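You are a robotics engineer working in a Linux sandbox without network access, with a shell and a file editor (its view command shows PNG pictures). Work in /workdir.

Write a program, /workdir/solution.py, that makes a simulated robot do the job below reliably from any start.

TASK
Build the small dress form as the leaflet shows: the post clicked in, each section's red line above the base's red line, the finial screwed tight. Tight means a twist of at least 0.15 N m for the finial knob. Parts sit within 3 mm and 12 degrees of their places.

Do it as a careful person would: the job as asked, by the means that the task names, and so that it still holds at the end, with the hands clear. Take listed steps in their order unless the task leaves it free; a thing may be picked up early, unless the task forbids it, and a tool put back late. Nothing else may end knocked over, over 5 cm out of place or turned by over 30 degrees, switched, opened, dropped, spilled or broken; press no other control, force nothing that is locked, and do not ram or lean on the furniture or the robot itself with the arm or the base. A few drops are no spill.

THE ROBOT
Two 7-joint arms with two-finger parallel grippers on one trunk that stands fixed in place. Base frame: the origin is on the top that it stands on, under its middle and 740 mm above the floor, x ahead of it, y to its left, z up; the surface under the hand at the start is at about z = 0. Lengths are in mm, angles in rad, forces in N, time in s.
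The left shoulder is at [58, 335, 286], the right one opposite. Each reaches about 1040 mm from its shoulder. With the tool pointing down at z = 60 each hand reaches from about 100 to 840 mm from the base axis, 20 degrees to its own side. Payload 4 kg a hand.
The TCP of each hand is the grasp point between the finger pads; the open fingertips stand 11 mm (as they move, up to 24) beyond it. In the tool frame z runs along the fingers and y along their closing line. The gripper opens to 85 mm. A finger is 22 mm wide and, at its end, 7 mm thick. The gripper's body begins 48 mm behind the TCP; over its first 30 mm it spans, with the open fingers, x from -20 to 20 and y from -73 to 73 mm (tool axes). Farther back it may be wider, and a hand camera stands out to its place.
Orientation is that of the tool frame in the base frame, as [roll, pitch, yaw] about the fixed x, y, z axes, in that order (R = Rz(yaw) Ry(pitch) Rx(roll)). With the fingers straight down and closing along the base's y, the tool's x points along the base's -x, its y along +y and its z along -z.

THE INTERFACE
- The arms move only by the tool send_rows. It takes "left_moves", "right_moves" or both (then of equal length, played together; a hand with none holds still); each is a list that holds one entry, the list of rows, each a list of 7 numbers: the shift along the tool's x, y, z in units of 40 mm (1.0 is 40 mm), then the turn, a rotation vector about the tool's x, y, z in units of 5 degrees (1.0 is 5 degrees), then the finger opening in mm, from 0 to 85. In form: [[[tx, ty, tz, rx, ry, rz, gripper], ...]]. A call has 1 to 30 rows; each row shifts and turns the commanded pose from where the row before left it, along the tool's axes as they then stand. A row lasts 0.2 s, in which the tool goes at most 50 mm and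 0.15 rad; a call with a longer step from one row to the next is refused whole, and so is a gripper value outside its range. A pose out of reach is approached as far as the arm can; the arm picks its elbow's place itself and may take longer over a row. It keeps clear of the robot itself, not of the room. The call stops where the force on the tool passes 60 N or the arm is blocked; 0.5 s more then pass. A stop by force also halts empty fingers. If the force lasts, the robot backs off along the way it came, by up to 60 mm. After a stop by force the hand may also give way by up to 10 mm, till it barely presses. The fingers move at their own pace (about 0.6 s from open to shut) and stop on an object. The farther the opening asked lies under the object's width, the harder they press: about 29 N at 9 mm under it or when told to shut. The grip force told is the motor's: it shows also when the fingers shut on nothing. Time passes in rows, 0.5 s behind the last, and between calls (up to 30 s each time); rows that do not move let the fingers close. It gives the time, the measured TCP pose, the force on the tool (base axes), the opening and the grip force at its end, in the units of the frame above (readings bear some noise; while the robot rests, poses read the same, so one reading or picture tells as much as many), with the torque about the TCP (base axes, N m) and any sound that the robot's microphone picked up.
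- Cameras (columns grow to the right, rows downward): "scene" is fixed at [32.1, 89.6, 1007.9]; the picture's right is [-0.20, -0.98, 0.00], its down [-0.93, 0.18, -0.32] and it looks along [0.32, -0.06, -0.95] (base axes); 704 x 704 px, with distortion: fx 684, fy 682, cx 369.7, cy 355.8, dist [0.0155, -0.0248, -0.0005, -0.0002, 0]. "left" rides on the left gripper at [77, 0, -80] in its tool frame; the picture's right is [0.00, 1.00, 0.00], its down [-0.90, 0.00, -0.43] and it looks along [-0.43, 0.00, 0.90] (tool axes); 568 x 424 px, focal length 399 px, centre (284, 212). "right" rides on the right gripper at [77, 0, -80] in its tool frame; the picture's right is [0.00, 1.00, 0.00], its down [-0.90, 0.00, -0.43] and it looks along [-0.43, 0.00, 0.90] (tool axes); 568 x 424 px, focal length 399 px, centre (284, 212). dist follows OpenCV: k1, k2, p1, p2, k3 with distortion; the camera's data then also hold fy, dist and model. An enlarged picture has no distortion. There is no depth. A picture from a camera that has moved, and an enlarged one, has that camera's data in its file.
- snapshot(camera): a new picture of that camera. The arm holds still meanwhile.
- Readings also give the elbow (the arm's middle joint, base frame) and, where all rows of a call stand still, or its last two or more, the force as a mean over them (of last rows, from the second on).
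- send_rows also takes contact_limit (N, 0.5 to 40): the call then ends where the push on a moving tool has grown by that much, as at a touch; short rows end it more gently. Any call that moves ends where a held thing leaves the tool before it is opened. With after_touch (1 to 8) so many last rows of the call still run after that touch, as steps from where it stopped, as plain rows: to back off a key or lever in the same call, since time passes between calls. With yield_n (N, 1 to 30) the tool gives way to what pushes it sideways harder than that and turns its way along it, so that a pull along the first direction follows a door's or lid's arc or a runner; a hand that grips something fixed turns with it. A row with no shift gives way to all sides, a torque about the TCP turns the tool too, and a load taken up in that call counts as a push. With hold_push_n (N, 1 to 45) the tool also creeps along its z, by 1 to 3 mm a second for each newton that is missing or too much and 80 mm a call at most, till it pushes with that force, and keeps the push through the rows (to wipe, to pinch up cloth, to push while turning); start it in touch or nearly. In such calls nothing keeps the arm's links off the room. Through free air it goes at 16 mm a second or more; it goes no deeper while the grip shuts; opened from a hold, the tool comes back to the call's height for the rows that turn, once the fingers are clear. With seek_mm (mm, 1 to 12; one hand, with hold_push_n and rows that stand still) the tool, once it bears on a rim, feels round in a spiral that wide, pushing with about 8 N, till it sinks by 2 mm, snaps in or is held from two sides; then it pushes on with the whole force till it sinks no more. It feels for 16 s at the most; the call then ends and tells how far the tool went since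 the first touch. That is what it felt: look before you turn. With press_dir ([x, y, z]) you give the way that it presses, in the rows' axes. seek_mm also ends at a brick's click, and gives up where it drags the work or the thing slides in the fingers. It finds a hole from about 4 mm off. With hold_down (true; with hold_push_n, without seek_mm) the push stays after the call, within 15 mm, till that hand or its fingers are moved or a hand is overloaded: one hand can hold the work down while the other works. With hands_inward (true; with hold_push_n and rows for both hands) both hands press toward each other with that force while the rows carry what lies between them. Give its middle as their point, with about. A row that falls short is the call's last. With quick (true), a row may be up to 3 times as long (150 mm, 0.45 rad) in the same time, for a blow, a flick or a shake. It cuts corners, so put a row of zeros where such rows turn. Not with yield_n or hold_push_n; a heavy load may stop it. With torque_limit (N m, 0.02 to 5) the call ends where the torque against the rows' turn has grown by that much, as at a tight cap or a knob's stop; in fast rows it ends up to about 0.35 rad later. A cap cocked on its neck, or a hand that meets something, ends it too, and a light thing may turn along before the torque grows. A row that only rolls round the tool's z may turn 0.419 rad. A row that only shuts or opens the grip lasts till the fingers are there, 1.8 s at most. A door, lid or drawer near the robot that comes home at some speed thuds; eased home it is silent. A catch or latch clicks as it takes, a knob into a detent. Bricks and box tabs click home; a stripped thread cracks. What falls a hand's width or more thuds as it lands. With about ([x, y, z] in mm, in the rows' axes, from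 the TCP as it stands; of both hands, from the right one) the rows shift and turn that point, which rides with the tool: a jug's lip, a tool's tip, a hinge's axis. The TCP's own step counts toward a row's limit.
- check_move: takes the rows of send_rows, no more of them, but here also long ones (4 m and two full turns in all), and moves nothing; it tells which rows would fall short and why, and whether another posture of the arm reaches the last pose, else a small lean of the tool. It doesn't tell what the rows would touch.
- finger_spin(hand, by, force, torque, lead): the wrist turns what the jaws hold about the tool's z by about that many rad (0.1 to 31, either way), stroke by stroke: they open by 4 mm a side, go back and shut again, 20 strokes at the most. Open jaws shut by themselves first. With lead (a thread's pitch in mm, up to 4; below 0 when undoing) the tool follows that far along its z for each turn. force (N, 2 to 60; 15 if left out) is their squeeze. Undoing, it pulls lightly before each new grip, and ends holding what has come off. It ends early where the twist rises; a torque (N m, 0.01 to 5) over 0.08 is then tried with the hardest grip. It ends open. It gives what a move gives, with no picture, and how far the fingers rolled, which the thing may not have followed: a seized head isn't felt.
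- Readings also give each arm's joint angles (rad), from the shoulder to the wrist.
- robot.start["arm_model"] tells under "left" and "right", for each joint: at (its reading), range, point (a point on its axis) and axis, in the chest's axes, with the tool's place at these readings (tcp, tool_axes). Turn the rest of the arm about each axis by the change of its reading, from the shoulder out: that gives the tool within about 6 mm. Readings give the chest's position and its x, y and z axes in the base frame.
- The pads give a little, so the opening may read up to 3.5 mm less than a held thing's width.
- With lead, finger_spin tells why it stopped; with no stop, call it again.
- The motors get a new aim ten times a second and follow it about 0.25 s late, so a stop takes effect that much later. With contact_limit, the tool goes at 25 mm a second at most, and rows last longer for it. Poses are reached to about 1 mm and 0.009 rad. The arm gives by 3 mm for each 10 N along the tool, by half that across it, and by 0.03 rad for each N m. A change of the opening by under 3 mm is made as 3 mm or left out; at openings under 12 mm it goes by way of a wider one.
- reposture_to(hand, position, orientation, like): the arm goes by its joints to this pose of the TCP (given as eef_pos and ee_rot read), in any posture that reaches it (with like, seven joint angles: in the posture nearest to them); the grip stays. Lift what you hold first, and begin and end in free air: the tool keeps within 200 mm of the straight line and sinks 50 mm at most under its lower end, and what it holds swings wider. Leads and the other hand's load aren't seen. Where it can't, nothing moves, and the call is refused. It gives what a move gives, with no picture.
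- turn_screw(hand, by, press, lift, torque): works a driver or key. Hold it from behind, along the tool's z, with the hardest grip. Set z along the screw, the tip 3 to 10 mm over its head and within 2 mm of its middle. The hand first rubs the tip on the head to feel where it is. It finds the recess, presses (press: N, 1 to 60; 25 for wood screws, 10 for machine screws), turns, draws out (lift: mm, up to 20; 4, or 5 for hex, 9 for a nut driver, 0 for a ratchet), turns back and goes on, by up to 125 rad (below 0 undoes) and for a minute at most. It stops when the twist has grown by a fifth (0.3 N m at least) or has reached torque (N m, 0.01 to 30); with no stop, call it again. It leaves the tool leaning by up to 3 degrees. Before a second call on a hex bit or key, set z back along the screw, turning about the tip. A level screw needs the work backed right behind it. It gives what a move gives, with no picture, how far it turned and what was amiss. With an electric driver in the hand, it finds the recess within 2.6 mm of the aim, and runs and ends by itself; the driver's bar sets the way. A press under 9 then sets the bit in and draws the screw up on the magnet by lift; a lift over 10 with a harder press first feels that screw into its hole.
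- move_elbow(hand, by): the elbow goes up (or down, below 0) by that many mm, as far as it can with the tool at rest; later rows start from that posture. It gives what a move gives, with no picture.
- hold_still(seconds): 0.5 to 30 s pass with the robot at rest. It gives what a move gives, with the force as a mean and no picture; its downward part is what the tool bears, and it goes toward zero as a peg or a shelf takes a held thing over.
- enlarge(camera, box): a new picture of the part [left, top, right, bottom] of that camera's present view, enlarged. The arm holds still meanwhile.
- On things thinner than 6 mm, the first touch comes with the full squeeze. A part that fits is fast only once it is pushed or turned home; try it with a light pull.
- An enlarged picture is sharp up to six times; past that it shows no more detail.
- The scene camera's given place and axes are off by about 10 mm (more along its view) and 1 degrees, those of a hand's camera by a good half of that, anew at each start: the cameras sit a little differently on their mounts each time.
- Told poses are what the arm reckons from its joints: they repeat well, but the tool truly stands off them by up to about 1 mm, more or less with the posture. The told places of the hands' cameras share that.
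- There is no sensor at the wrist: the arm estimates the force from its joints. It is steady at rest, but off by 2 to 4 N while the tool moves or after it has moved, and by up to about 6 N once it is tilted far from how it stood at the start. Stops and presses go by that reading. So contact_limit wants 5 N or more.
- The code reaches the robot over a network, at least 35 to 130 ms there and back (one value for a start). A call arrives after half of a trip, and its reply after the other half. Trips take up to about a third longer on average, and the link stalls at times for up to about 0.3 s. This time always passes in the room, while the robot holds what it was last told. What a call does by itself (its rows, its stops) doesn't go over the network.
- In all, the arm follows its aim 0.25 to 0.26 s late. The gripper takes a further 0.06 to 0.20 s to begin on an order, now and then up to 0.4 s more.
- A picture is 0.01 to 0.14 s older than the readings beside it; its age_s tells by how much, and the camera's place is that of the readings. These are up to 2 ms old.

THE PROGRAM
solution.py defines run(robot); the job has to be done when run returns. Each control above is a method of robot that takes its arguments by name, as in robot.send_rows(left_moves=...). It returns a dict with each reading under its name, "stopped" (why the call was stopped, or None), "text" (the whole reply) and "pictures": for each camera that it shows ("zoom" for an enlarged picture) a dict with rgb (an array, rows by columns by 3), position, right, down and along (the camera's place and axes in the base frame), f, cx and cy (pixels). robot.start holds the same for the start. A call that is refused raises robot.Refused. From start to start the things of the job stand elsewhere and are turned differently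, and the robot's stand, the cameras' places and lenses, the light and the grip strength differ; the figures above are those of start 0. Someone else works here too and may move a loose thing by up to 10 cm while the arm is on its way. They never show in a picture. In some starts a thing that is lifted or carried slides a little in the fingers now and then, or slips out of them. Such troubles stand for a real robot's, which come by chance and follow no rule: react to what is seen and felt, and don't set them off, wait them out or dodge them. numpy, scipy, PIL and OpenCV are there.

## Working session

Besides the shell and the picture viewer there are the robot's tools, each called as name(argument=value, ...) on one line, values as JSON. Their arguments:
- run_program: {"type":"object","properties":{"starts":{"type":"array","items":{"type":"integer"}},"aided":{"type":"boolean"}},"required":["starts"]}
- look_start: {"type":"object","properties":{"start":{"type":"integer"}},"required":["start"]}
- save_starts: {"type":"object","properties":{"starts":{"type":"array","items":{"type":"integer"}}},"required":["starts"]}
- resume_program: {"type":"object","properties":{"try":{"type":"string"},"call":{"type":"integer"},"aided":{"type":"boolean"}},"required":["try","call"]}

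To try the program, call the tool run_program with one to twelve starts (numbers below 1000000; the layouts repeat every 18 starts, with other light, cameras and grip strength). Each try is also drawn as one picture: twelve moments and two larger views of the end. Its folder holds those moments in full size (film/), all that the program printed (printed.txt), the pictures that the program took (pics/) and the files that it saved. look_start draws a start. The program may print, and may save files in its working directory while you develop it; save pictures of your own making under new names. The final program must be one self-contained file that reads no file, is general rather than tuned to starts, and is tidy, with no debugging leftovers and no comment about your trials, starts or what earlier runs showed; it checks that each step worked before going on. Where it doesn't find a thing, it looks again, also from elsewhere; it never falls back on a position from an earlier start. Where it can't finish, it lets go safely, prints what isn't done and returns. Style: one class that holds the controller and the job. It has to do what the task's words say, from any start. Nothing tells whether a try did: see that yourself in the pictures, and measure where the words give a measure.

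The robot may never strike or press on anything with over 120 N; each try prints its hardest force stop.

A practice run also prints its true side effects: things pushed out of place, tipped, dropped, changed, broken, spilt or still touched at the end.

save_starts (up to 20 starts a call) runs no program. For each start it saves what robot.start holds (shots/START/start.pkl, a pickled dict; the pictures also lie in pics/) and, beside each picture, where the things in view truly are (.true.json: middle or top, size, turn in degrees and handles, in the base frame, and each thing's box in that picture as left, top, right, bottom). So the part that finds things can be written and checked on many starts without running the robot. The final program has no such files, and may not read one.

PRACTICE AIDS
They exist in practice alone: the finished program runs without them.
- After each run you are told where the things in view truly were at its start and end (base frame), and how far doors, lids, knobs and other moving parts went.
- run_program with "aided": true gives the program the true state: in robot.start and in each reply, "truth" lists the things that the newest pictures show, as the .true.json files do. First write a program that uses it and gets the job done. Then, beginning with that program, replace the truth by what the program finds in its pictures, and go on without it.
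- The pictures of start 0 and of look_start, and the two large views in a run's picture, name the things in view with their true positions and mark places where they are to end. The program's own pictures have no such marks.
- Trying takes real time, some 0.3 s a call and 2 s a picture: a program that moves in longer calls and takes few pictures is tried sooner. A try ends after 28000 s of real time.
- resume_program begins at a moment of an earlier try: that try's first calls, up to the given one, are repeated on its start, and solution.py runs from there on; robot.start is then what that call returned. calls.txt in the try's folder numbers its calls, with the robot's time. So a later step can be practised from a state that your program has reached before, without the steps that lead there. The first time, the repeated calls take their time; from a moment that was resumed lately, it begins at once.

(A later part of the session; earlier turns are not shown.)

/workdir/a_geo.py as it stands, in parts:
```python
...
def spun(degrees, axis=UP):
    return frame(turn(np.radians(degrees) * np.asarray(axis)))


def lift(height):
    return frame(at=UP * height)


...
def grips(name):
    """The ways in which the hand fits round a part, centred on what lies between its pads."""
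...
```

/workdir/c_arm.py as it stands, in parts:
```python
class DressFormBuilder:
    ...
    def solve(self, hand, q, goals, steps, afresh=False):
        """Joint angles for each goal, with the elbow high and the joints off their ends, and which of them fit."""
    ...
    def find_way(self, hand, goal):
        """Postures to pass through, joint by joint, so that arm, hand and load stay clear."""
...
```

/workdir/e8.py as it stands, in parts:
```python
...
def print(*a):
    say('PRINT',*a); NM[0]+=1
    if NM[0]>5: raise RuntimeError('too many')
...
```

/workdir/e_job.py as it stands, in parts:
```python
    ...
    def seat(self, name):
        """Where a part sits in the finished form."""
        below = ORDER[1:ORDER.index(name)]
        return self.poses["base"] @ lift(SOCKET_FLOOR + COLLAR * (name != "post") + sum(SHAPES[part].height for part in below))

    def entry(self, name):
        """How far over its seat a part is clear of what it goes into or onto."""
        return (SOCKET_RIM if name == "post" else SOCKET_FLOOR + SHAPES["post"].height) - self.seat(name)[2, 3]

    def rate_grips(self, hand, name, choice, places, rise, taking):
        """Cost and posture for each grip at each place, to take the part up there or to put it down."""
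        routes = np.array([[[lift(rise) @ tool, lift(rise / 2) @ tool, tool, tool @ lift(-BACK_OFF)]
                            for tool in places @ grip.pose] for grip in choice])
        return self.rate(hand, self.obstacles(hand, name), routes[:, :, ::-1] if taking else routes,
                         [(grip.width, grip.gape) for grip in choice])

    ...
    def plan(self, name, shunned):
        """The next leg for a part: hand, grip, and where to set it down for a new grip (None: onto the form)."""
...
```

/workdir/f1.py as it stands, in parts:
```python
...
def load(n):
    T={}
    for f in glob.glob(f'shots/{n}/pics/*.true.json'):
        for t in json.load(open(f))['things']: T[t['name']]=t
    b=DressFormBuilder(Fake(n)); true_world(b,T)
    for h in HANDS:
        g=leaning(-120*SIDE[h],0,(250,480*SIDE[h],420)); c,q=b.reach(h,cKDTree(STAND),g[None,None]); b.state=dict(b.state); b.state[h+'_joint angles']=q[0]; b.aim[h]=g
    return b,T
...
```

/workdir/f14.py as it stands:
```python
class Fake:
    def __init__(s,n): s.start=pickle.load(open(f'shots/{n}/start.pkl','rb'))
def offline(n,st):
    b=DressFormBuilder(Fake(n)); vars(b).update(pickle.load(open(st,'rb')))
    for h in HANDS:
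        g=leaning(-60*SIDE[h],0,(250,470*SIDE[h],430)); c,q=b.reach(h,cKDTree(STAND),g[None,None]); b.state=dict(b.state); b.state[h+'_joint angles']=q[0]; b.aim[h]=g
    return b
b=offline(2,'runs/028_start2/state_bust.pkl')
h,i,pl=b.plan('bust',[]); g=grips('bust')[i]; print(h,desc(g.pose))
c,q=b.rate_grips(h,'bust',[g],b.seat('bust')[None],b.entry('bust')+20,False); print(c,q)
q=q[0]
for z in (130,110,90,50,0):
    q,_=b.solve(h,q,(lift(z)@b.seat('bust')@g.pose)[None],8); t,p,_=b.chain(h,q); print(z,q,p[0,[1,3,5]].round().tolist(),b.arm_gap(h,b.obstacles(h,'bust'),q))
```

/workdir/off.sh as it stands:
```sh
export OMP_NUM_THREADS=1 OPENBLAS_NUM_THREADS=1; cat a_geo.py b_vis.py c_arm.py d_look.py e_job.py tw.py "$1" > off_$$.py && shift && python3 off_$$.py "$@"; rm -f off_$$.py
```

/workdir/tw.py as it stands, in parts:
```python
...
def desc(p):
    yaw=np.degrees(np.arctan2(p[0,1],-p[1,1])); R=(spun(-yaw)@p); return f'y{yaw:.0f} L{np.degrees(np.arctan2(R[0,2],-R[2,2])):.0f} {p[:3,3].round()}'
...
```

```bash
cd /workdir && cat runs/030_start5/trace.txt | cut -c1-220 | sed -n 1,200p
```

```text
[10 t32] search ['base'] [300 -10]
[10 t32] survey [300 -10] 0 ['base']
    rec base 1 0.79 [201.1 -50.8  25.7] tilt 0.5 yaw -163.7
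   -> survey ['base']
[41 t96] survey (310, 240) 0 ('hip', 'waist', 'bust', 'shoulder')
    rec hip 3 0.77 [228.2 335.4  31.6] tilt 0.6 yaw 60.9
    rec waist 3 0.52 [229.6 334.8  31.4] tilt 177.5 yaw 61.6
    rec bust 3 0.37 [225.3 336.7  31.9] tilt 10.4 yaw 60.4
    rec shoulder 3 0.4 [228.5 334.3  30.3] tilt 177.5 yaw -116.9
    rec hip 3 0.35 [179.1 150.8  29.4] tilt 2.6 yaw 74.1
    rec waist 3 0.43 [179.7 150.6  30. ] tilt 178.6 yaw -105.8
    rec bust 3 0.69 [179.6 150.4  30.1] tilt 0.4 yaw 74.4
    rec shoulder 3 0.61 [179.5 150.5  27.1] tilt 179.7 yaw -104.9
    rec waist 3 0.65 [288.5 146.5  31.5] tilt 0.1 yaw -49.9
    rec bust 3 0.43 [288.4 146.5  32.8] tilt 179.9 yaw 130.2
    rec shoulder 3 0.66 [375.8 285.2  30.6] tilt 10.8 yaw -152.9
   -> survey ['hip', 'bust', 'shoulder', 'waist']
[60 t115] survey (310, -240) 0 ('post', 'disc', 'finial')
    rec post 3 0.54 [ 330.8 -335.9   23.4] tilt 89.6 yaw -5.4
    rec disc 3 0.92 [ 172.  -384.5   10. ] tilt 24.0 yaw 155.8
    rec finial 3 0.34 [ 171.2 -383.     8. ] tilt 12.7 yaw 155.7
    rec finial 3 0.84 [ 198.4 -321.9   21.2] tilt 79.4 yaw -22.2
   -> survey ['disc', 'finial', 'post']
[78 t149] install post
  plan right y90 L-45 [ 0. 16. 96.] w 13.6 None
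[79 t159] take right post .
    fit 0 take post 2 0.73 [-3.53  4.85 -0.93  0.35  0.08 -3.68] [ 328.  -334.7   28.6] tilt 90.0 yaw -5.4
    fit 1 take post 4 0.74 [ 0.03 -0.17 -0.24 -0.02 -0.    0.05] [ 328.  -334.5   28.7] tilt 89.9 yaw -5.4
    jaws 0 15.2 42.5
    fit 2 check_hold post 1 0.88 [-0.25 -2.59 -1.06 -0.2   0.15 -0.83] [ 326.8 -333.4   86.5] tilt 89.9 yaw -4.9
[96 t194] bring . 38.0
     ! refused reposture_to it found no way there; nothing moved
   -> bring .
[103 t211] line_up .
    fit 3 line_up base 2 0.79 [-0.41  0.19  0.98 -0.   -0.01  0.14] [197.8 -42.3  15. ] tilt 0.0 yaw -163.5
    fit 5 hold_in post 2 0.79 [-1.27 -1.45 -0.52 -0.29 -0.33  1.45] [196.4 -43.9 169.5] tilt 0.4 yaw 17.8
    steer True [197.79 -42.29  48.  ] [ 0.  0. -0.] [-3.1, -2.2, -3.6]
    steer True [197.79 -42.29  31.  ] [0. 0. 0.] [-1.2, -3.1, -2.9]
   -> line_up True
[112 t229] click_post
    steer True [197.79 -42.29  16.  ] [ 0.  0. -0.] [-0.8, -1.7, -3.4]
     ! 114 232.7 send_rows ['heard: snap']
    press (30,) {} [198.19 -43.78  10.92] 0.9 [-1.7, -4.1, 23.4]
   -> click_post True
[116 t236] locate post
    fit 7 locate post 2 0.83 [ 0.06 -0.04  0.53  0.16 -0.24 -0.13] [197.8 -42.2 132.5] tilt 0.3 yaw -163.6
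TRUE post [([198.0, -42.0, 132.0], 16.0, 0)] want [197.8 -42.3 132. ] tilt 0.0 yaw -163.5
[123 t252] install hip
  plan right y180 L-38 [-8.  2. 29.] w 55.0 None
[125 t257] take right hip .
     ! 133 273.7 send_rows ["right hand out of reach, approached as far as the arm can: row 3 (row 3: the arm would meet the robot's body; short by 6.0 mm and 0.0 rad)"]
    fit 9 take hip 2 0.87 [ 2.91 -2.08  1.01 -0.76  0.07  0.8 ] [231.4 337.   32.8] tilt 0.1 yaw 61.7
    fit 10 take hip 4 0.85 [ 0.06 -0.02  0.   -0.02  0.01  0.04] [231.4 337.   32.9] tilt 0.2 yaw 61.8
    jaws 0 50.0 41.3
    jaws 49.5 51.7 12.3
    fit 11 check_hold hip 1 0.76 [ 1.43  0.08  0.64  0.07 -1.13  0.37] [231.7 338.   92.6] tilt 1.2 yaw 62.5
[144 t285] bring . 220.20000000000002
   -> bring .
[148 t299] line_up .
    fit 12 line_up post 2 0.58 [ 0.38 -0.56 -0.09  0.01 -0.    0.03] [197.3 -41.9 131.9] tilt 0.0 yaw -163.5
    fit 14 hold_in hip 2 0.50 [ 1.07  0.3  -1.2  -0.78 -0.29 -1.95] [196.9 -42.9 295.3] tilt 0.8 yaw -165.5
    steer True [197.27 -41.87 274.  ] [0. 0. 0.] [-0.9, 0.2, -1.0]
    steer True [197.27 -41.87 257.  ] [0. 0. 0.] [-0.1, 1.5, -0.7]
   -> line_up True
[159 t322] thread
    steer True [197.27 -41.87 229.2 ] [0. 0. 0.] [-1.1, 0.2, 0.2]
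    steer True [197.27 -41.87  58.8 ] [ 0. -0.  0.] [3.5, -4.0, 4.2]
   -> thread True
[165 t342] locate hip
    fit 16 locate hip 2 0.75 [-0.04  0.71  1.09  0.11 -0.09  0.91] [197.5 -42.5  77.4] tilt 0.1 yaw -162.6
TRUE hip [([198.0, -44.0, 77.0], -163.0, 0)] want [197.3 -41.9  76.3] tilt 0.0 yaw -163.5
[172 t359] install waist
  plan left y0 L-38 [ 8. -1. 29.] w 46.8 None
[174 t365] take left waist .
    fit 18 take waist 2 0.81 [-0.99  0.56  0.25 -0.11  0.03 -0.24] [288.3 147.6  31.8] tilt 0.1 yaw -50.2
    fit 19 take waist 4 0.80 [-0.15  0.03 -0.1   0.01  0.03  0.05] [288.2 147.7  31.7] tilt 0.1 yaw -50.2
    jaws 0 41.2 40.0
    jaws 40.7 43.1 11.8
    fit 20 check_hold waist 1 0.76 [-1.48 -1.51 -0.36 -0.85  0.03  2.6 ] [286.2 148.3  90.9] tilt 0.9 yaw -47.3
[191 t389] bring . 175.20000000000002
PRINT waist: the way on is barred; trying again
[191 t389] recover waist
[191 t389] put_back
[191 t389] bring . 60
   -> bring .
[192 t420] set_down .
    steer True [288.18 147.74  14.21] [0. 0. 0.] [1.5, 2.2, 0.1]
     ! 194 425.8 send_rows ['stopped in row 10 (left hand): contact']
     ! 196 428.9 send_rows ['stopped in row 8 (left hand): contact']
    steer False [288.18 147.74   4.21] [0.  0.  5.5] [1.2, 1.1, 0.2]
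    release [288.18 147.74   9.71] [1.2, 1.1, 0.2]
[198 t432] search ['base'] [197. -42.   0.]
[198 t432] survey [260. -42.] 0 ['base']
    rec base 1 0.87 [200.7 -44.6  12.6] tilt 0.0 yaw -163.5
   -> survey ['base']
[204 t442] locate waist
    fit 21 locate waist 2 0.11 [ 0.51  0.82 -3.1   2.83  3.84 -1.58] [196.8 -42.7 118.2] tilt 4.8 yaw -165.0
    fit 23 locate waist 2 0.11 [-1.05  1.42 -4.88  0.25  1.14  1.52] [198.6 -42.9 121.4] tilt 1.2 yaw -162.0
    fit 25 locate waist 2 0.08 [-3.58 -0.52 -1.94 -0.04  5.64 -2.66] [200.3 -40.4 253.7] tilt 5.6 yaw -166.2
    fit 27 locate waist 2 0.08 [-3.29  0.23 -0.32  7.52 -0.03  2.65] [200.4 -40.9 260.4] tilt 7.5 yaw -160.8
    fit 29 locate waist 2 0.10 [-0.77 -3.43 -1.41  1.24  0.81 -7.7 ] [198.2 -38.4 254.3] tilt 1.5 yaw 168.8
    fit 31 locate waist 2 0.07 [-3.57 -0.98  0.4  -3.11  3.14 -3.35] [199.5 -39.1 256.1] tilt 4.4 yaw -146.9
[215 t465] search ['waist'] [288. 148.  10.]
[215 t465] survey [288. 148.] 0 ['waist', 'bust', 'shoulder']
    rec waist 3 0.42 [179.3 150.5  29.7] tilt 178.0 yaw -105.5
    rec bust 3 0.69 [179.6 150.4  30.1] tilt 0.3 yaw 74.6
    rec shoulder 3 0.6 [179.8 150.3  27.2] tilt 179.4 yaw -105.3
    rec shoulder 3 0.67 [375.6 285.2  30.6] tilt 10.7 yaw -152.8
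    rec waist 3 0.66 [287.1 147.2  31.6] tilt 0.1 yaw -48.9
    rec bust 3 0.44 [286.9 147.1  32.8] tilt 179.5 yaw 130.9
   -> survey ['bust', 'shoulder', 'waist']
  plan left y0 L-45 [ 0. -1. 29.] w 46.8 None
[236 t507] take left waist .
    fit 33 take waist 2 0.79 [-1.24  0.51  0.31 -0.17  0.06 -0.27] [286.7 148.4  31.9] tilt 0.2 yaw -49.2
    fit 34 take waist 4 0.80 [ 0.02  0.01 -0.    0.01  0.02  0.  ] [286.8 148.4  31.9] tilt 0.2 yaw -49.1
    jaws 0 40.9 42.0
    jaws 40.4 43.1 9.7
    fit 35 check_hold waist 1 0.78 [-0.66 -1.34 -1.26 -1.28  2.05  2.64] [285.1 147.7  91.5] tilt 2.4 yaw -46.7
[254 t532] bring . 175.20000000000002
PRINT waist: the way on is barred; trying again
[254 t532] recover waist
[254 t532] put_back
[254 t532] bring . 60
   -> bring .
[255 t552] set_down .
    steer True [286.72 148.42  14.41] [0. 0. 0.] [1.4, 1.3, 0.1]
     ! 257 557.7 send_rows ['stopped in row 9 (left hand): contact']
     ! 259 561.0 send_rows ['stopped in row 8 (left hand): contact']
    steer False [286.72 148.42   4.41] [0.  0.  7.6] [1.3, 1.8, 0.8]
    release [286.72 148.42  12.  ] [1.3, 1.8, 0.8]
[261 t564] search ['base'] [197. -42.   0.]
[261 t564] survey [260. -42.] 0 ['base']
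    rec base 1 0.88 [200.7 -44.7  12.5] tilt 0.1 yaw -163.5
   -> survey ['base']
[268 t578] locate waist
    fit 36 locate waist 2 0.10 [ 0.47  1.1  -3.66  2.86  3.85 -1.39] [196.9 -43.  117.6] tilt 4.8 yaw -164.8
    fit 38 locate waist 2 0.10 [-1.72  2.04 -4.06 -0.84 -0.12  3.45] [199.5 -43.4 122.2] tilt 0.8 yaw -160.0
    fit 40 locate waist 2 0.06 [ 2.27  2.01  2.74 -7.32 -2.66 -1.82] [195.9 -44.7 258.4] tilt 7.8 yaw -165.1
    fit 42 locate waist 2 0.06 [ 0.55 -0.9  -1.2  -5.54 -1.35  1.9 ] [196.6 -41.4 259.5] tilt 5.7 yaw -161.5
    fit 44 locate waist 2 0.07 [ 1.87 -0.82  3.52  2.67 -0.51 -7.35] [195.5 -40.8 259.2] tilt 2.7 yaw 169.2
    fit 46 locate waist 2 0.05 [ 1.28  4.14  0.88 -2.45 -0.19 -1.34] [198.8 -46.  256.6] tilt 2.5 yaw -144.8
[279 t602] search ['waist'] [287. 148.  12.]
[279 t602] survey [287. 148.] 0 ['waist', 'bust', 'shoulder']
    rec waist 3 0.4 [179.2 150.6  29.4] tilt 177.8 yaw -105.2
    rec bust 3 0.68 [179.5 150.4  29.9] tilt 0.4 yaw 74.6
    rec shoulder 3 0.6 [179.8 150.4  27. ] tilt 179.4 yaw -105.3
    rec shoulder 3 0.67 [375.7 285.4  30.4] tilt 10.7 yaw -152.7
    rec waist 3 0.65 [286.1 147.9  31.4] tilt 0.1 yaw -48.5
    rec bust 3 0.44 [286.  147.8  32.7] tilt 179.7 yaw 131.3
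   -> survey ['bust', 'shoulder', 'waist']
  plan left y0 L-38 [16. -1. 29.] w 45.9 None
[299 t640] take left waist .
    fit 48 take waist 2 0.81 [-0.91  0.23  0.16 -0.14 -0.03 -0.3 ] [285.7 148.8  31.7] tilt 0.1 yaw -48.8
    fit 49 take waist 4 0.80 [ 0.08  0.02  0.04  0.02 -0.02  0.14] [285.8 148.8  31.7] tilt 0.1 yaw -48.6
    jaws 0 40.5 40.2
    jaws 40.0 43.1 9.6
    fit 50 check_hold waist 1 0.76 [-0.49 -2.18  0.05 -0.3   0.11  2.79] [284.1 147.9  91.9] tilt 0.4 yaw -45.9
[317 t663] bring . 175.20000000000002
PRINT waist: the way on is barred; trying again
[317 t663] recover waist
[317 t663] put_back
[317 t663] bring . 60
   -> bring .
[318 t694] set_down .
    steer True [285.76 148.84  14.17] [0. 0. 0.] [0.5, 1.7, -0.3]
     ! 320 700.1 send_rows ['stopped in row 11 (left hand): contact']
     ! 322 703.0 send_rows ['stopped in row 8 (left hand): contact']
    steer False [285.76 148.84   4.17] [ 0.  -0.   4.7] [1.1, 2.0, 1.3]
    release [285.76 148.84   8.91] [1.1, 2.0, 1.3]
[324 t706] search ['base'] [197. -42.   0.]
[324 t706] survey [260. -42.] 0 ['base']
    rec base 1 0.88 [200.7 -44.3  12.7] tilt 0.1 yaw -163.5
   -> survey ['base']
[331 t718] locate waist
    fit 51 locate waist 2 0.09 [ 2.79  1.18 -2.52  1.56  7.82 -0.93] [194.6 -43.8 118.8] tilt 8.0 yaw -164.3
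    fit 53 locate waist 2 0.15 [-1.01  0.86 -4.88  1.25  0.54 -0.12] [198.4 -42.4 121.4] tilt 1.4 yaw -163.6
    fit 55 locate waist 2 0.08 [-1.18  1.46  1.35 -7.27 -0.83 -2.08] [198.9 -43.2 257. ] tilt 7.3 yaw -165.5
    fit 57 locate waist 2 0.07 [-0.03 -0.57 -2.19 -6.74 -1.16  1.09] [197.3 -41.6 258.5] tilt 6.8 yaw -162.3
    fit 59 locate waist 2 0.08 [ 0.54 -1.71  2.84  4.   -2.84 -6.52] [197.  -40.  258.5] tilt 4.9 yaw 169.9
    fit 61 locate waist 2 0.08 [-3.43  3.44 -0.57  1.58 -2.65  2.81] [202.1 -42.5 255.1] tilt 3.1 yaw -140.7
[342 t741] search ['waist'] [286. 149.   9.]
[342 t741] survey [286. 149.] 0 ['waist', 'bust', 'shoulder']
    rec waist 3 0.42 [179.3 150.4  29.8] tilt 177.8 yaw -105.6
    rec bust 3 0.68 [179.5 150.3  30.2] tilt 0.4 yaw 74.6
    rec shoulder 3 0.59 [179.7 150.3  27.3] tilt 179.5 yaw -105.1
    rec shoulder 3 0.67 [375.6 285.   30.5] tilt 10.8 yaw -152.8
    rec waist 3 0.65 [285.2 148.   31.7] tilt 0.2 yaw -48.9
    rec bust 3 0.43 [285.  147.8  32.9] tilt 179.6 yaw 131.1
   -> survey ['bust', 'shoulder', 'waist']
  plan left y0 L-45 [ 8. -1. 29.] w 46.8 None
[362 t779] take left waist .
    fit 63 take waist 2 0.79 [-0.88  0.61  0.33 -0.13 -0.07 -0.31] [285.  149.1  31.9] tilt 0.1 yaw -49.2
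    fit 64 take waist 4 0.80 [-0.04  0.02 -0.    0.01  0.01  0.04] [285.  149.2  31.9] tilt 0.1 yaw -49.2
    jaws 0 41.2 41.1
    jaws 40.7 42.8 16.4
    fit 65 check_hold waist 1 0.77 [-0.99 -2.04 -0.08 -0.43  0.56  3.73] [283.  149.1  92.3] tilt 0.7 yaw -45.2
[380 t803] bring . 175.20000000000002
PRINT waist: the way on is barred; trying again
[380 t803] recover waist
[380 t803] put_back
```

```bash
cd /workdir && cat > f16.py <<'EOF'
exec(open('f14.py').read().split("b=offline")[0])
b=offline(5,'runs/030_start5/state_waist.pkl')
name='waist'
h,i,pl=b.plan(name,[]); g=grips(name)[i]; print(h,desc(g.pose),pl)
(c,),(q,)=b.rate_grips(h,name,[g],b.poses[name][None],60,True); print(c,q)
tool=lift(60)@b.poses[name]@g.pose
q=q[:1]
for t in (b.poses[name]@g.pose,tool): q,ok=b.solve(h,q,t[None],10)
print(q,ok)
b.state=dict(b.state); b.state[h+'_joint angles']=q[0]; b.state[h+'_width']=43; b.aim[h]=tool; b.opening[h]=41
b.held=SimpleNamespace(hand=h,name=name,grip=g,width=41,origin=b.poses[name],pose=inv(g.pose)); del b.poses[name]
rise=b.entry(name)+20
for d in (0,2.6):
    b.held.pose=inv(g.pose)@spun(d)
    grip = SimpleNamespace(pose=inv(b.held.pose), width=g.width, gape=g.gape)
    (c,),(q,)=b.rate_grips(h,name,[grip],lift(1.5)@b.seat(name)[None],rise-1.5,False); print(c,q, desc(b.seat(name)@grip.pose))
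    t0=time.time(); print(b.find_way(h,q[0]),time.time()-t0)
print(b.links[h]['range'])
EOF
sh off.sh f16.py; sed -n 200,330p runs/030_start5/trace.txt | grep -v "rec \|locate waist 2" | cut -c1-200
```

```text
left y0 L-38 [ 8. -1. 29.] None
[0.28] [[ 0.72  0.85 -0.07  1.53  0.11  1.43  0.03]]
[[ 0.71  0.78 -0.07  1.69  0.11  1.34  0.03]] [ True]
[0.84] [[-2.06 -0.45  2.33  1.68  0.84  1.63  0.78]] y-163 L-38 [189. -44. 128.]
None 12.984208583831787
[1.22] [[-2.07 -0.43  2.31  1.7   0.85  1.6   0.81]] y-166 L-38 [189. -43. 128.]
None 12.695369720458984
[[-3.05  3.05]
 [-2.2   2.2 ]
 [-3.05  3.05]
 [ 0.03  2.53]
 [-3.05  3.05]
 [-2.04  2.04]
 [-3.05  3.05]]
[380 t803] put_back
[380 t803] bring . 60
   -> bring .
[381 t818] set_down .
    steer True [284.91 149.15  14.4 ] [ 0.  0. -0.] [2.2, 1.3, -0.5]
     ! 383 824.3 send_rows ['stopped in row 12 (left hand): contact']
     ! 385 827.2 send_rows ['stopped in row 7 (left hand): contact']
    steer False [284.91 149.15   4.4 ] [0. 0. 5.] [2.3, 1.3, 0.7]
    release [284.91 149.15   9.41] [2.3, 1.3, 0.7]
[387 t830] search ['base'] [197. -42.   0.]
[387 t830] survey [260. -42.] 0 ['base']
   -> survey ['base']
[394 t842] locate waist
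[405 t866] search ['waist'] [285. 149.   9.]
[405 t866] survey [285. 149.] 0 ['waist', 'bust', 'shoulder']
   -> survey ['bust', 'shoulder', 'waist']
  plan right y0 L-38 [ 8. -1. 29.] w 46.8 None
[425 t909] take right waist .
    fit 78 take waist 2 0.79 [-0.04  1.95  0.65  0.15 -0.08 -0.25] [285.9 150.   32.2] tilt 0.2 yaw -48.2
    fit 79 take waist 4 0.79 [-0.03  0.02  0.    0.05 -0.    0.12] [286.1 150.   32.4] tilt 0.4 yaw -47.9
    jaws 0 41.2 41.9
    jaws 40.7 43.5 12.0
    fit 80 check_hold waist 1 0.78 [-1.39 -1.04  0.51 -0.4   1.55  2.26] [284.4 151.5  93.8] tilt 1.3 yaw -45.8
[442 t934] bring . 175.20000000000002
   -> bring .
[445 t948] line_up .
    fit 81 line_up post 2 0.71 [-0.23  0.55  0.5   0.    0.   -0.08] [197.6 -42.3 132.5] tilt 0.0 yaw -163.6
    fit 83 hold_in waist 2 0.45 [ 0.96 -1.63  0.14 -2.02  0.13 -2.19] [195.9 -40.7 296.6] tilt 2.0 yaw -165.7
    steer True [197.66 -42.33 274.  ] [0. 0. 0.] [1.6, 0.3, 0.9]
    steer True [197.66 -42.33 257.  ] [0. 0. 0.] [1.2, -0.1, 1.6]
   -> line_up True
[454 t970] thread
     ! 455 974.1 send_rows ['stopped in row 19 (right hand): contact']
     ! 457 976.7 send_rows ['stopped in row 5 (right hand): contact']
    steer False [197.66 -42.33 229.2 ] [ 0.  -0.   4.8] [3.1, 0.5, 0.4]
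     ! 458 986.5 send_rows ['the right tool went since the first touch: [-0.4, 0.7, -80.1]']
    press (8,) {'seek_mm': 3} [197.27 -40.49 153.32] 54.5 [2.9, -0.4, -0.4]
    steer True [197.27 -40.49 103.8 ] [0. 0. 0.] [4.3, 1.3, 0.3]
   -> thread True
[462 t996] locate waist
TRUE waist [([198.0, -42.0, 122.0], -162.0, 0)] want [197.7 -42.3 121.3] tilt 0.0 yaw -163.6
[470 t1015] install bust
  plan right y0 L20 [-16.  -3.  29.] w 54.2 None
[472 t1024] take right bust .
    fit 87 take bust 2 0.85 [ 0.71 -0.45  0.07 -0.1  -0.02  0.28] [180.2 150.9  30.3] tilt 0.4 yaw 74.9
    fit 88 take bust 4 0.85 [ 0.02 -0.04  0.01 -0.02 -0.04 -0.06] [180.3 150.8  30.4] tilt 0.2 yaw 74.8
    jaws 0 48.5 39.3
    jaws 48.0 50.4 11.9
    fit 89 check_hold bust 1 0.64 [ 0.09  1.28 -1.63  1.97  0.6  -0.64] [180.2 150.9  89.2] tilt 2.4 yaw 74.2
[492 t1054] bring . 130.19999999999996
   -> bring .
[495 t1063] line_up .
    fit 90 line_up post 2 0.69 [ 0.21 -0.56 -0.03 -0.01  0.    0.01] [197.3 -41.9 132. ] tilt 0.0 yaw -163.6
    fit 92 hold_in bust 2 0.51 [ 1.27 -1.44 -1.17 -0.93  0.02  1.03] [196.  -41.3 293.8] tilt 0.9 yaw -162.5
     ! refused reposture_to it found no way there; nothing moved
     ! refused reposture_to it found no way there; nothing moved
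    steer True [197.29 -41.84 274.  ] [0. 0. 0.] [2.2, 0.5, -1.3]
    steer True [197.29 -41.84 257.  ] [0. 0. 0.] [1.6, 0.3, -1.8]
   -> line_up True
[514 t1105] thread
     ! 515 1109.9 send_rows ['stopped in row 19 (right hand): contact']
     ! 517 1112.4 send_rows ['stopped in row 5 (right hand): contact']
    steer False [197.29 -41.84 229.2 ] [ 0. -0.  4.] [1.3, 0.6, -1.6]
     ! 518 1117.0 send_rows ['the right tool went since the first touch: [-0.7, 2.0, -5.9]', 'stopped in row 3 (right hand): it sank and bears again, or is held from two sides; the commanded pose is n
    press (8,) {'seek_mm': 3} [196.7  -40.78 227.08] 83.3 [2.4, 0.8, 0.1]
    steer True [196.7  -40.78 148.8 ] [0. 0. 0.] [4.6, -1.0, 1.6]
   -> thread True
[522 t1127] locate bust
    fit 94 locate bust 2 0.61 [ 0.44  0.01  0.9  -0.16  0.06 -1.09] [196.9 -42.  165.7] tilt 0.2 yaw -164.7
TRUE bust [([197.0, -40.0, 165.0], -164.0, 0)] want [197.3 -41.8 164.8] tilt 0.0 yaw -163.6
[532 t1152] install shoulder
  plan left y0 L0 [ 0.  0. 60.] w 25.8 None
[534 t1156] take left shoulder .
    fit 96 take shoulder 2 0.73 [-0.43 -0.38 -0.09 -0.24 -0.04  0.06] [376.  285.7  30.5] tilt 10.9 yaw -152.6
    fit 97 take shoulder 4 0.73 [ 0.15 -0.02  0.24 -0.   -0.17 -0.03] [375.8 285.6  30.9] tilt 11.2 yaw -152.6
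    jaws 0 22.4 42.9
    jaws 21.9 24.9 7.8
    fit 98 check_hold shoulder 1 0.46 [-2.07 -1.71 -1.32 -2.19  0.47  2.31] [376.8 287.2  89.8] tilt 12.0 yaw -150.1
[550 t1176] bring . 88.19999999999999
   -> bring .
[553 t1182] line_up .
    fit 99 line_up post 2 0.65 [-1.61  0.98 -0.26 -0.    0.   -0.  ] [199.1 -42.3 131.7] tilt 0.0 yaw -163.6
    fit 101 hold_in shoulder 2 0.42 [-2.2  -0.39  0.65 -0.04 -0.27  1.01] [199.3 -40.8 298.7] tilt 0.3 yaw -162.5
    steer True [199.12 -42.32 274.  ] [0. 0. 0.] [0.1, 0.8, 0.1]
    steer True [199.12 -42.32 257.  ] [0. 0. 0.] [0.1, 0.7, -0.4]
   -> line_up True
[563 t1210] thread
     ! 564 1213.8 send_rows ['stopped in row 19 (left hand): contact']
     ! 566 1216.6 send_rows ['stopped in row 6 (left hand): contact']
    steer False [199.12 -42.32 229.2 ] [ 0.  -0.   4.8] [0.9, 0.8, -0.1]
     ! 567 1221.3 send_rows ['the left tool went since the first touch: [-3.0, -1.4, -6.7]', 'stopped in row 3 (left hand): it sank and bears again, or is held from two sides; the commanded pose is no
    press (8,) {'seek_mm': 3} [196.08 -43.29 227.28] 41.5 [-0.7, -0.5, 0.4]
     ! 568 1222.5 send_rows ['stopped in row 3 (left hand): contact']
     ! 570 1224.7 send_rows ['stopped in row 4 (left hand): contact']
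    steer False [196.08 -43.29 190.8 ] [ 0.   0.  35.7] [-0.5, -0.4, 0.0]
     ! 571 1232.5 send_rows ['the left tool went since the first touch: [2.3, 1.2, -24.3]', 'stopped in row 3 (left hand): it sank and bears again, or is held from two sides; the commanded pose is now
    press (8,) {'seek_mm': 3} [197.71 -42.67 200.14] 14.3 [1.3, -1.0, -0.7]
     ! 574 1236.1 send_rows ['stopped in row 3 (left hand): contact']
    steer False [197.71 -42.67 190.8 ] [ 0.2 -0.   3.1] [0.2, 1.7, -0.5]
     ! 575 1242.0 send_rows ['the left tool went since the first touch: [0.0, 0.5, -6.5]', 'stopped in row 3 (left hand): it sank and bears again, or is held from two sides; the commanded pose is now 
    press (8,) {'seek_mm': 3} [198.41 -42.19 187.24] 1.4 [0.9, 1.6, -0.4]
   -> thread True
[578 t1246] locate shoulder
    fit 103 locate shoulder 2 0.65 [ 0.9  -0.82  0.73  0.31 -0.13 -0.88] [198.  -41.7 210.5] tilt 0.3 yaw -164.4
TRUE shoulder [([197.0, -41.0, 210.0], -165.0, 0)] want [199.1 -42.3 209.8] tilt 0.0 yaw -163.6
[585 t1263] install disc
  plan left y0 L-35 [ 5.  0. 27.] w 32.0 None
[587 t1270] take left disc .
    fit 105 take disc 2 0.95 [-1.19  2.67  1.68 -0.74 -0.78  0.  ] [ 169.4 -382.4   11.3] tilt 25.1 yaw 24.7
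    fit 106 take disc 4 0.91 [ 0.22  0.04  0.16 -0.   -0.01 -0.  ] [ 169.6 -382.3   11.7] tilt 25.2 yaw 24.7
    jaws 0 31.9 42.6
    fit 107 check_hold disc 1 0.97 [-0.56  0.14 -0.83 -1.41  0.59 -0.  ] [ 169.8 -382.1   71.2] tilt 25.3 yaw 24.4
[604 t1299] bring . 40.19999999999999
   -> bring .
[606 t1303] line_up .
    fit 108 line_up post 2 0.88 [-0.05 -0.02  0.18  0.   -0.   -0.  ] [199.2 -42.3 132.2] tilt 0.0 yaw -163.6
    fit 110 hold_in disc 2 0.74 [ 1.42 -0.51 -0.49 -1.15  1.13 -0.  ] [200.6 -42.4 278.5] tilt 1.6 yaw 16.4
```

```bash
cd /workdir && grep -v "rec \|fit .* locate" runs/030_start3/trace.txt | cut -c1-200 | sed -n 1,120p; grep -n -B12 "PRINT" runs/030_start1/trace.txt | cut -c1-200
```

```text
[10 t31] search ['base'] [300 -10]
[10 t31] survey [300 -10] 0 ['base']
   -> survey ['base']
[40 t88] survey (310, 240) 0 ('hip', 'waist', 'bust', 'shoulder')
   -> survey ['hip', 'bust', 'waist', 'shoulder']
[61 t109] survey (310, -240) 0 ('post', 'disc', 'finial')
   -> survey ['disc', 'post']
[76 t146] search . [ 260 -380]
[76 t146] survey [ 260 -380] 0 ['disc', 'finial']
   -> survey ['disc', 'finial']
[89 t167] install post
  plan right y90 L-45 [ 0.  9. 89.] w 13.6 None
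[90 t174] take right post .
    fit 0 take post 2 0.75 [-0.16  3.13  1.85 -0.96  0.03  1.23] [ 274.6 -344.6   29.4] tilt 89.4 yaw 1.5
    fit 1 take post 4 0.78 [-0.01 -0.43 -0.42 -0.03 -0.01 -0.42] [ 274.7 -344.2   28.9] tilt 89.3 yaw 1.6
    jaws 0 14.0 22.7
    fit 2 check_hold post 1 0.90 [-0.26 -2.32 -1.02  0.81 -0.03 -0.46] [ 273.8 -342.7   86.9] tilt 89.9 yaw 1.6
[109 t210] bring . 38.0
     ! refused reposture_to it found no way there; nothing moved
   -> bring .
[116 t226] line_up .
    fit 3 line_up base 2 0.67 [ 0.92 -0.79  2.07  0.01  0.01  0.1 ] [220.7 -94.3  16.1] tilt 0.0 yaw 166.4
    fit 5 hold_in post 2 0.58 [ 0.27 -3.74 -4.31  4.3   0.94 -1.72] [ 220.8 -100.   165.6] tilt 4.4 yaw -15.4
    steer True [220.75 -94.27  48.  ] [ 0.  0. -0.] [-0.8, -0.9, -4.1]
PRINT post: there is no view of it; trying again
[140 t294] recover post
[140 t294] put_back
[140 t294] bring . 60
     ! refused reposture_to it found no way there; nothing moved
   -> bring .
[148 t316] set_down .
    steer True [ 271.46 -222.21   32.42] [0. 0. 0.] [1.9, 1.5, 1.4]
     ! 150 319.8 send_rows ['stopped in row 4 (right hand): contact']
     ! 152 323.3 send_rows ['stopped in row 10 (right hand): contact']
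    steer False [ 271.46 -222.21   22.42] [0.  0.  8.2] [1.1, 1.2, -0.2]
    release [ 271.46 -222.21   30.65] [1.1, 1.2, -0.2]
[154 t326] search ['base'] [221. -94.   0.]
[154 t326] survey [260. -94.] 0 ['base']
   -> survey ['base']
[160 t338] locate post
[169 t365] search ['post'] [ 271. -222.   31.]
[169 t365] survey [ 271. -222.] 0 ['post']
   -> survey ['post']
  plan right y90 L-35 [ 0.  7. 91.] w 13.6 None
[182 t392] take right post .
    fit 11 take post 2 0.74 [ 0.04 -1.48 -1.27  0.75 -0.13  1.51] [ 275.1 -339.3   24.8] tilt 90.9 yaw 0.9
     ! 198 424.7 send_rows ['stopped in row 2 (right hand): contact']
PRINT post: something is in the fingers' way; trying again
[198 t425] recover post
[200 t427] search ['base'] [221. -94.   0.]
[200 t427] survey [260. -94.] 0 ['base']
   -> survey ['base']
[208 t442] locate post
[216 t468] search ['post'] [ 273. -219.   27.]
[216 t468] survey [ 273. -219.] 0 ['post']
   -> survey ['post']
  plan right y90 L-45 [  0.   9. 169.] w 13.6 None
[229 t494] take right post .
    fit 16 take post 2 0.79 [-0.11  0.56 -0.09  0.02 -0.04  2.64] [ 274.8 -340.5   27.5] tilt 90.1 yaw 1.0
    fit 17 take post 4 0.79 [ 0.02  0.23  0.03 -0.05 -0.01 -0.9 ] [ 274.9 -340.5   28.5] tilt 89.5 yaw 1.1
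    jaws 0 14.0 22.6
    fit 18 check_hold post 1 0.39 [-0.8   0.05  0.02 -0.02  0.89  0.06] [ 274.5 -340.9   88.2] tilt 89.3 yaw 2.3
    fit 19 hold_in post 1 0.57 [ -0.03 -23.87  12.3  -14.48   0.72  -0.78] [ 277.  -352.9   68.1] tilt 74.9 yaw 2.0
[248 t530] bring . 38.0
   -> bring .
[258 t555] line_up .
PRINT post: there is no view of it; trying again
[261 t563] recover post
[261 t563] put_back
[263 t572] bring . 60
[263 t572] bring . 60
     ! refused reposture_to it found no way there; nothing moved
     ! refused reposture_to it found no way there; nothing moved
     ! refused reposture_to it found no way there; nothing moved
     ! refused reposture_to it found no way there; nothing moved
   -> bring .
[280 t608] set_down .
    steer True [ 393.72 -475.64   20.52] [0. 0. 0.] [-2.7, -0.3, -1.8]
    steer True [ 393.72 -475.64   10.52] [0. 0. 0.] [-2.2, 0.1, -1.0]
    release [ 393.72 -475.64   10.52] [-2.2, 0.1, -1.0]
[284 t616] search ['base'] [221. -94.   0.]
[284 t616] survey [260. -94.] 0 ['base']
   -> survey ['base']
[288 t623] locate post
[299 t654] search ['post'] [ 394. -476.   11.]
[299 t654] survey [ 394. -420.] 0 ['post']
   -> survey ['post']
  plan right y90 L-45 [ 0. 16. 96.] w 13.6 None
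[319 t690] take right post .
PRINT post: the way to it is barred; trying again
[324 t712] recover post
[326 t714] search ['base'] [221. -94.   0.]
[326 t714] survey [260. -94.] 0 ['base']
   -> survey ['base']
[330 t721] locate post
[341 t755] search ['post'] [ 394. -479.   16.]
[341 t755] survey [ 394. -420.] 0 ['post']
   -> survey ['post']
  plan left y90 L-45 [ 0. 16. 96.] w 13.6 None
[360 t790] take left post .
    fit 28 take post 2 0.76 [-0.46 -1.35 -1.91  0.68 -0.37 -3.83] [ 362.9 -362.8    9.2] tilt 93.1 yaw -164.6
    fit 29 take post 4 0.72 [ 0.   -0.09 -0.36 -0.02 -0.01  0.14] [ 363.  -363.3    8.9] tilt 92.9 yaw -164.6
    jaws 0 14.0 22.9
    fit 30 check_hold post 1 0.84 [-0.04 -2.64 -0.93  0.09  0.1  -0.39] [ 364.3 -362.8   64.8] tilt 93.1 yaw -164.6
[377 t819] bring . 38.0
   -> bring .
[380 t835] line_up .
    fit 31 line_up base 2 0.81 [ 0.37  0.55  0.44 -0.02 -0.01  0.1 ] [220.3 -94.7  14.4] tilt 0.0 yaw 166.5
    fit 33 hold_in post 2 0.77 [-0.24 -1.59  0.26  2.45 -0.06 -0.57] [220.  -96.3 170.3] tilt 2.5 yaw -14.2
    steer True [220.26 -94.71  48.  ] [0. 0. 0.] [0.2, -2.0, -2.7]
    steer True [220.26 -94.71  31.  ] [ 0. -0.  0.] [0.0, -1.2, -2.7]
   -> line_up True
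[391 t856] click_post
    steer True [220.26 -94.71  16.  ] [-0. -0.  0.] [0.3, -2.1, -3.2]
     ! 393 860.4 send_rows ['heard: snap']
    press (30,) {} [220.77 -98.21  10.41] 0.4 [0.0, 1.4, 21.0]
   -> click_post True
[395 t864] locate post
TRUE post [([221.0, -95.0, 132.0], -14.0, 0)] want [220.3 -94.7 132. ] tilt 0.0 yaw 166.5
[402 t879] install hip
37-[104 t211] click_post
38-    steer True [319.79 -50.01  16.  ] [0. 0. 0.] [1.0, -1.0, -1.7]
39-     ! 106 215.1 send_rows ['heard: snap']
40-    press (30,) {} [321.58 -49.76   8.32] -1.7 [-0.5, -2.9, 17.7]
41-   -> click_post True
42-[108 t219] locate post
43-    fit 7 locate post 2 0.78 [-0.55  0.02  0.73 -0.09 -0.64  2.67] [319.9 -49.3 132.7] tilt 0.6 yaw -91.4
44-TRUE post [([320.0, -50.0, 132.0], 87.0, 0)] want [319.8 -50.  132. ] tilt 0.0 yaw -94.1
45-[117 t244] install hip
46-  plan left y180 L-38 [-8.  2. 29.] w 55.0 None
47-[120 t252] take left hip .
48-    fit 9 take hip 2 0.10 [-1.4  -2.11  0.48  3.7   1.27 -0.14] [197.8 262.2  32.4] tilt 3.8 yaw 128.1
49:PRINT hip: it is no longer where it was; trying again
--
120-TRUE waist [([320.0, -50.0, 122.0], -95.0, 0)] want [321.4 -50.4 121.3] tilt 0.0 yaw -94.1
121-[263 t564] install bust
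122-  plan right y180 L-20 [-16.  -3.  29.] w 54.2 None
123-[265 t570] take right bust .
124-    fit 40 take bust 2 0.74 [0.11 2.03 0.36 0.16 0.21 0.53] [194.7 138.7  30.5] tilt 0.1 yaw -111.7
125-    fit 41 take bust 4 0.75 [-0.14 -0.05  0.11 -0.02  0.08 -0.03] [194.7 138.9  30.6] tilt 0.0 yaw -111.7
126-    jaws 0 49.2 24.5
127-    jaws 48.7 51.5 6.6
128-    fit 42 check_hold bust 1 0.70 [ 2.24 -0.33 -1.15 -0.3   0.45  0.68] [193.8 137.   89.6] tilt 0.8 yaw -110.9
129-[282 t595] bring . 130.2
130-   -> bring .
131-[284 t599] line_up .
132:PRINT bust: there is no view of it; trying again
```

```bash
cd /workdir && grep "rec hip\|take hip\|plan" runs/030_start1/trace.txt | cut -c1-160 | head -14; python3 - <<'EOF'
import pickle,numpy as np
np.set_printoptions(precision=3,suppress=True,linewidth=200)
s=pickle.load(open('shots/5/start.pkl','rb'))
for k,v in s['arm_model']['left'].items(): print(k,np.array(v))
print(s['chest position'])
EOF
```

```text
    rec hip 3 0.73 [195.2 262.   33.2] tilt 0.6 yaw 128.2
  plan right y90 L-45 [ 0. 16. 96.] w 13.6 None
  plan left y180 L-38 [-8.  2. 29.] w 55.0 None
    fit 9 take hip 2 0.10 [-1.4  -2.11  0.48  3.7   1.27 -0.14] [197.8 262.2  32.4] tilt 3.8 yaw 128.1
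    rec hip 3 0.72 [273.  238.1  32.9] tilt 0.3 yaw 135.5
  plan left y180 L-45 [-8.  2. 29.] w 55.0 None
    fit 22 take hip 2 0.84 [ 2.41 -0.31 -0.19  0.05  0.06 -0.22] [271.5 240.   31.5] tilt 0.3 yaw 135.3
    fit 23 take hip 4 0.84 [-0.12 -0.02  0.05 -0.01  0.08 -0.02] [271.7 239.9  31.6] tilt 0.3 yaw 135.3
  plan left y180 L-45 [-0. -1. 29.] w 46.8 None
  plan right y180 L-20 [-16.  -3.  29.] w 54.2 None
  plan right y180 L20 [16. -3. 29.] w 54.2 None
  plan left y180 L0 [ 0.  0. 60.] w 25.8 None
  plan right y0 L-20 [ 0.  0. 28.] w 32.0 None
  plan right y0 L-45 [13.  0. 34.] w 26.6 [ 460. -388.   17.] tilt 0.0 yaw -120.0
at [-0.1    0.231 -0.556  1.695  0.128  1.251  2.657]
range [[-3.054  3.054]
 [-2.199  2.199]
 [-3.054  3.054]
 [ 0.035  2.531]
 [-3.054  3.054]
 [-2.042  2.042]
 [-3.054  3.054]]
point [[  60.   330.  -128.3]
 [  59.5  335.3    0. ]
 [ 106.8  346.5  204.8]
 [ 152.1  345.6  410.4]
 [ 324.5  247.9  345.6]
 [ 413.5  200.9  312.3]
 [ 413.4  200.8  144.9]]
axis [[ 0.     0.    -1.   ]
 [-0.1    0.995  0.   ]
 [ 0.228  0.023  0.973]
 [ 0.426  0.897 -0.121]
 [ 0.84  -0.442 -0.314]
 [ 0.465  0.885 -0.   ]
 [ 0.    -0.    -1.   ]]
slides [False False False False False False False]
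tcp [413.4 200.7   2.8]
tool_axes [[-1.    -0.001 -0.   ]
 [-0.001  1.    -0.   ]
 [ 0.    -0.    -1.   ]]
[0.0, 0.0, 285.9]
```

```bash
cd /workdir && ls runs | tr '\n' ' '; echo; ls runs/02[3-9]*/state*.pkl runs/030*/state_post.pkl | tr '\n' ' '; cat e7.py e9.py | head -60; cat f13.py | head -30
```

```text
002_start1 003_start5 004_start0 005_start0 006_start10 007_start2 008_start11 009_start0 010_start0 011_start0 012_start0 013_start0 014_start0 015_start0 016_start0 017_start0 018_start0 019_start0 020_start0 021_start0 022_start108 022_start109 022_start110 022_start111 022_start112 022_start113 022_start114 022_start115 022_start116 022_start117 022_start118 022_start119 023_start0 023_start14 023_start3 023_start8 024_start1 024_start11 024_start13 024_start3 024_start5 024_start8 025_start1 025_start2 025_start4 026_start4 027_start1 027_start2 027_start4 028_start1 028_start2 029_start2 030_start0 030_start1 030_start3 030_start5 
runs/023_start0/state.pkl runs/023_start14/state.pkl runs/023_start3/state.pkl runs/023_start8/state.pkl runs/024_start1/state.pkl runs/024_start11/state.pkl runs/024_start13/state.pkl runs/024_start3/state.pkl runs/024_start5/state.pkl runs/024_start8/state.pkl runs/025_start1/state.pkl runs/025_start1/state_post.pkl runs/025_start2/state.pkl runs/025_start2/state_hip.pkl runs/025_start2/state_post.pkl runs/025_start2/state_waist.pkl runs/025_start4/state.pkl runs/025_start4/state_bust.pkl runs/025_start4/state_hip.pkl runs/025_start4/state_post.pkl runs/025_start4/state_shoulder.pkl runs/025_start4/state_waist.pkl runs/027_start1/state.pkl runs/027_start1/state_hip.pkl runs/027_start1/state_post.pkl runs/027_start2/state.pkl runs/027_start2/state_hip.pkl runs/027_start2/state_post.pkl runs/027_start4/state.pkl runs/027_start4/state_hip.pkl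 runs/027_start4/state_post.pkl runs/028_start1/state.pkl runs/028_start1/state_hip.pkl runs/028_start1/state_post.pkl runs/028_start1/state_waist.pkl runs/028_start2/state.pkl runs/028_start2/state_bust.pkl runs/028_start2/state_disc.pkl runs/028_start2/state_finial.pkl runs/028_start2/state_hip.pkl runs/028_start2/state_post.pkl runs/028_start2/state_shoulder.pkl runs/028_start2/state_waist.pkl runs/030_start0/state_post.pkl runs/030_start1/state_post.pkl runs/030_start3/state_post.pkl runs/030_start5/state_post.pkl trace('survey','calibrate','search')
def run(robot):
    import traceback
    from PIL import Image
    r=Spy(robot); b=DressFormBuilder(r); t0=time.process_time()
    try: b.get_bearings()
    except Exception: say(traceback.format_exc())
    finally:
        for k,t in r.T.items():
            if k in NAMES and NAMES[k] in b.poses:
                n=NAMES[k]; p=b.poses[n]; say('ERR',n,(carry(p,UP*SHAPES[n].height/2)-t['centre']).round(1),'tilt',round(np.degrees(np.arccos(p[2,2]))),t['tilt'],'yaw',round((np.degrees(np.arctan2(p[1,0],p[0,0]))-t['yaw']+180)%360-180) if n in (*SECTIONS,'base') else '')
        say('END calls',r.n,'t',r.t,'cpu',round(time.process_time()-t0)); save(b); flush(); Image.fromarray(plot(b,r.T)).save('map.png')
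def run(robot):
    import traceback
    r,b=boot(robot,2,'028_start2/state_bust.pkl')
    try:
        b.aim={h:b.reading(h) for h in HANDS}; b.opening['right']=49.5
        def chk(tag):
            d=-b.aim['right'][2,:3]*10/40
            x=robot.check_move(right_moves=[[[*d,0,0,0,49.5]]*11]); say(tag,x['text'][:700])
            for h in HANDS: say(h,b.joints(h),b.state[h+'_elbow'],b.chain(h,b.joints(h)[None])[1][0,[3,5]].round().tolist(),b.aim[h][:3,3])
        chk('with'); b.park('left'); chk('parked')
        say(b.glide('right',lift(-30)@b.aim['right'],1.5,contact_limit=6)); chk('down')
    except Exception: say(traceback.format_exc())
    finally: flush()
for n in (0,1,2,4,7,9):
    s=pickle.load(open(f'shots/{n}/start.pkl','rb'))
    for h in HANDS:
        p=s['pictures'][h]; told=frame(Rotation.from_matrix(np.column_stack([p['right'],p['down'],p['along']])).as_matrix(),p['position'])
        R=frame(Rotation.from_euler('xyz',s[h+'_ee_rot']).as_matrix(),s[h+'_eef_pos'])
        print(n,h,deg(inv(R@LENS)@told),p['f'],p['cx'],p['cy'],p['rgb'].shape,[k for k in p if k not in('rgb','position','right','down','along','f','cx','cy')])
print(p['position'],p['right'],s[h+'_eef_pos'],s[h+'_ee_rot'])
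```

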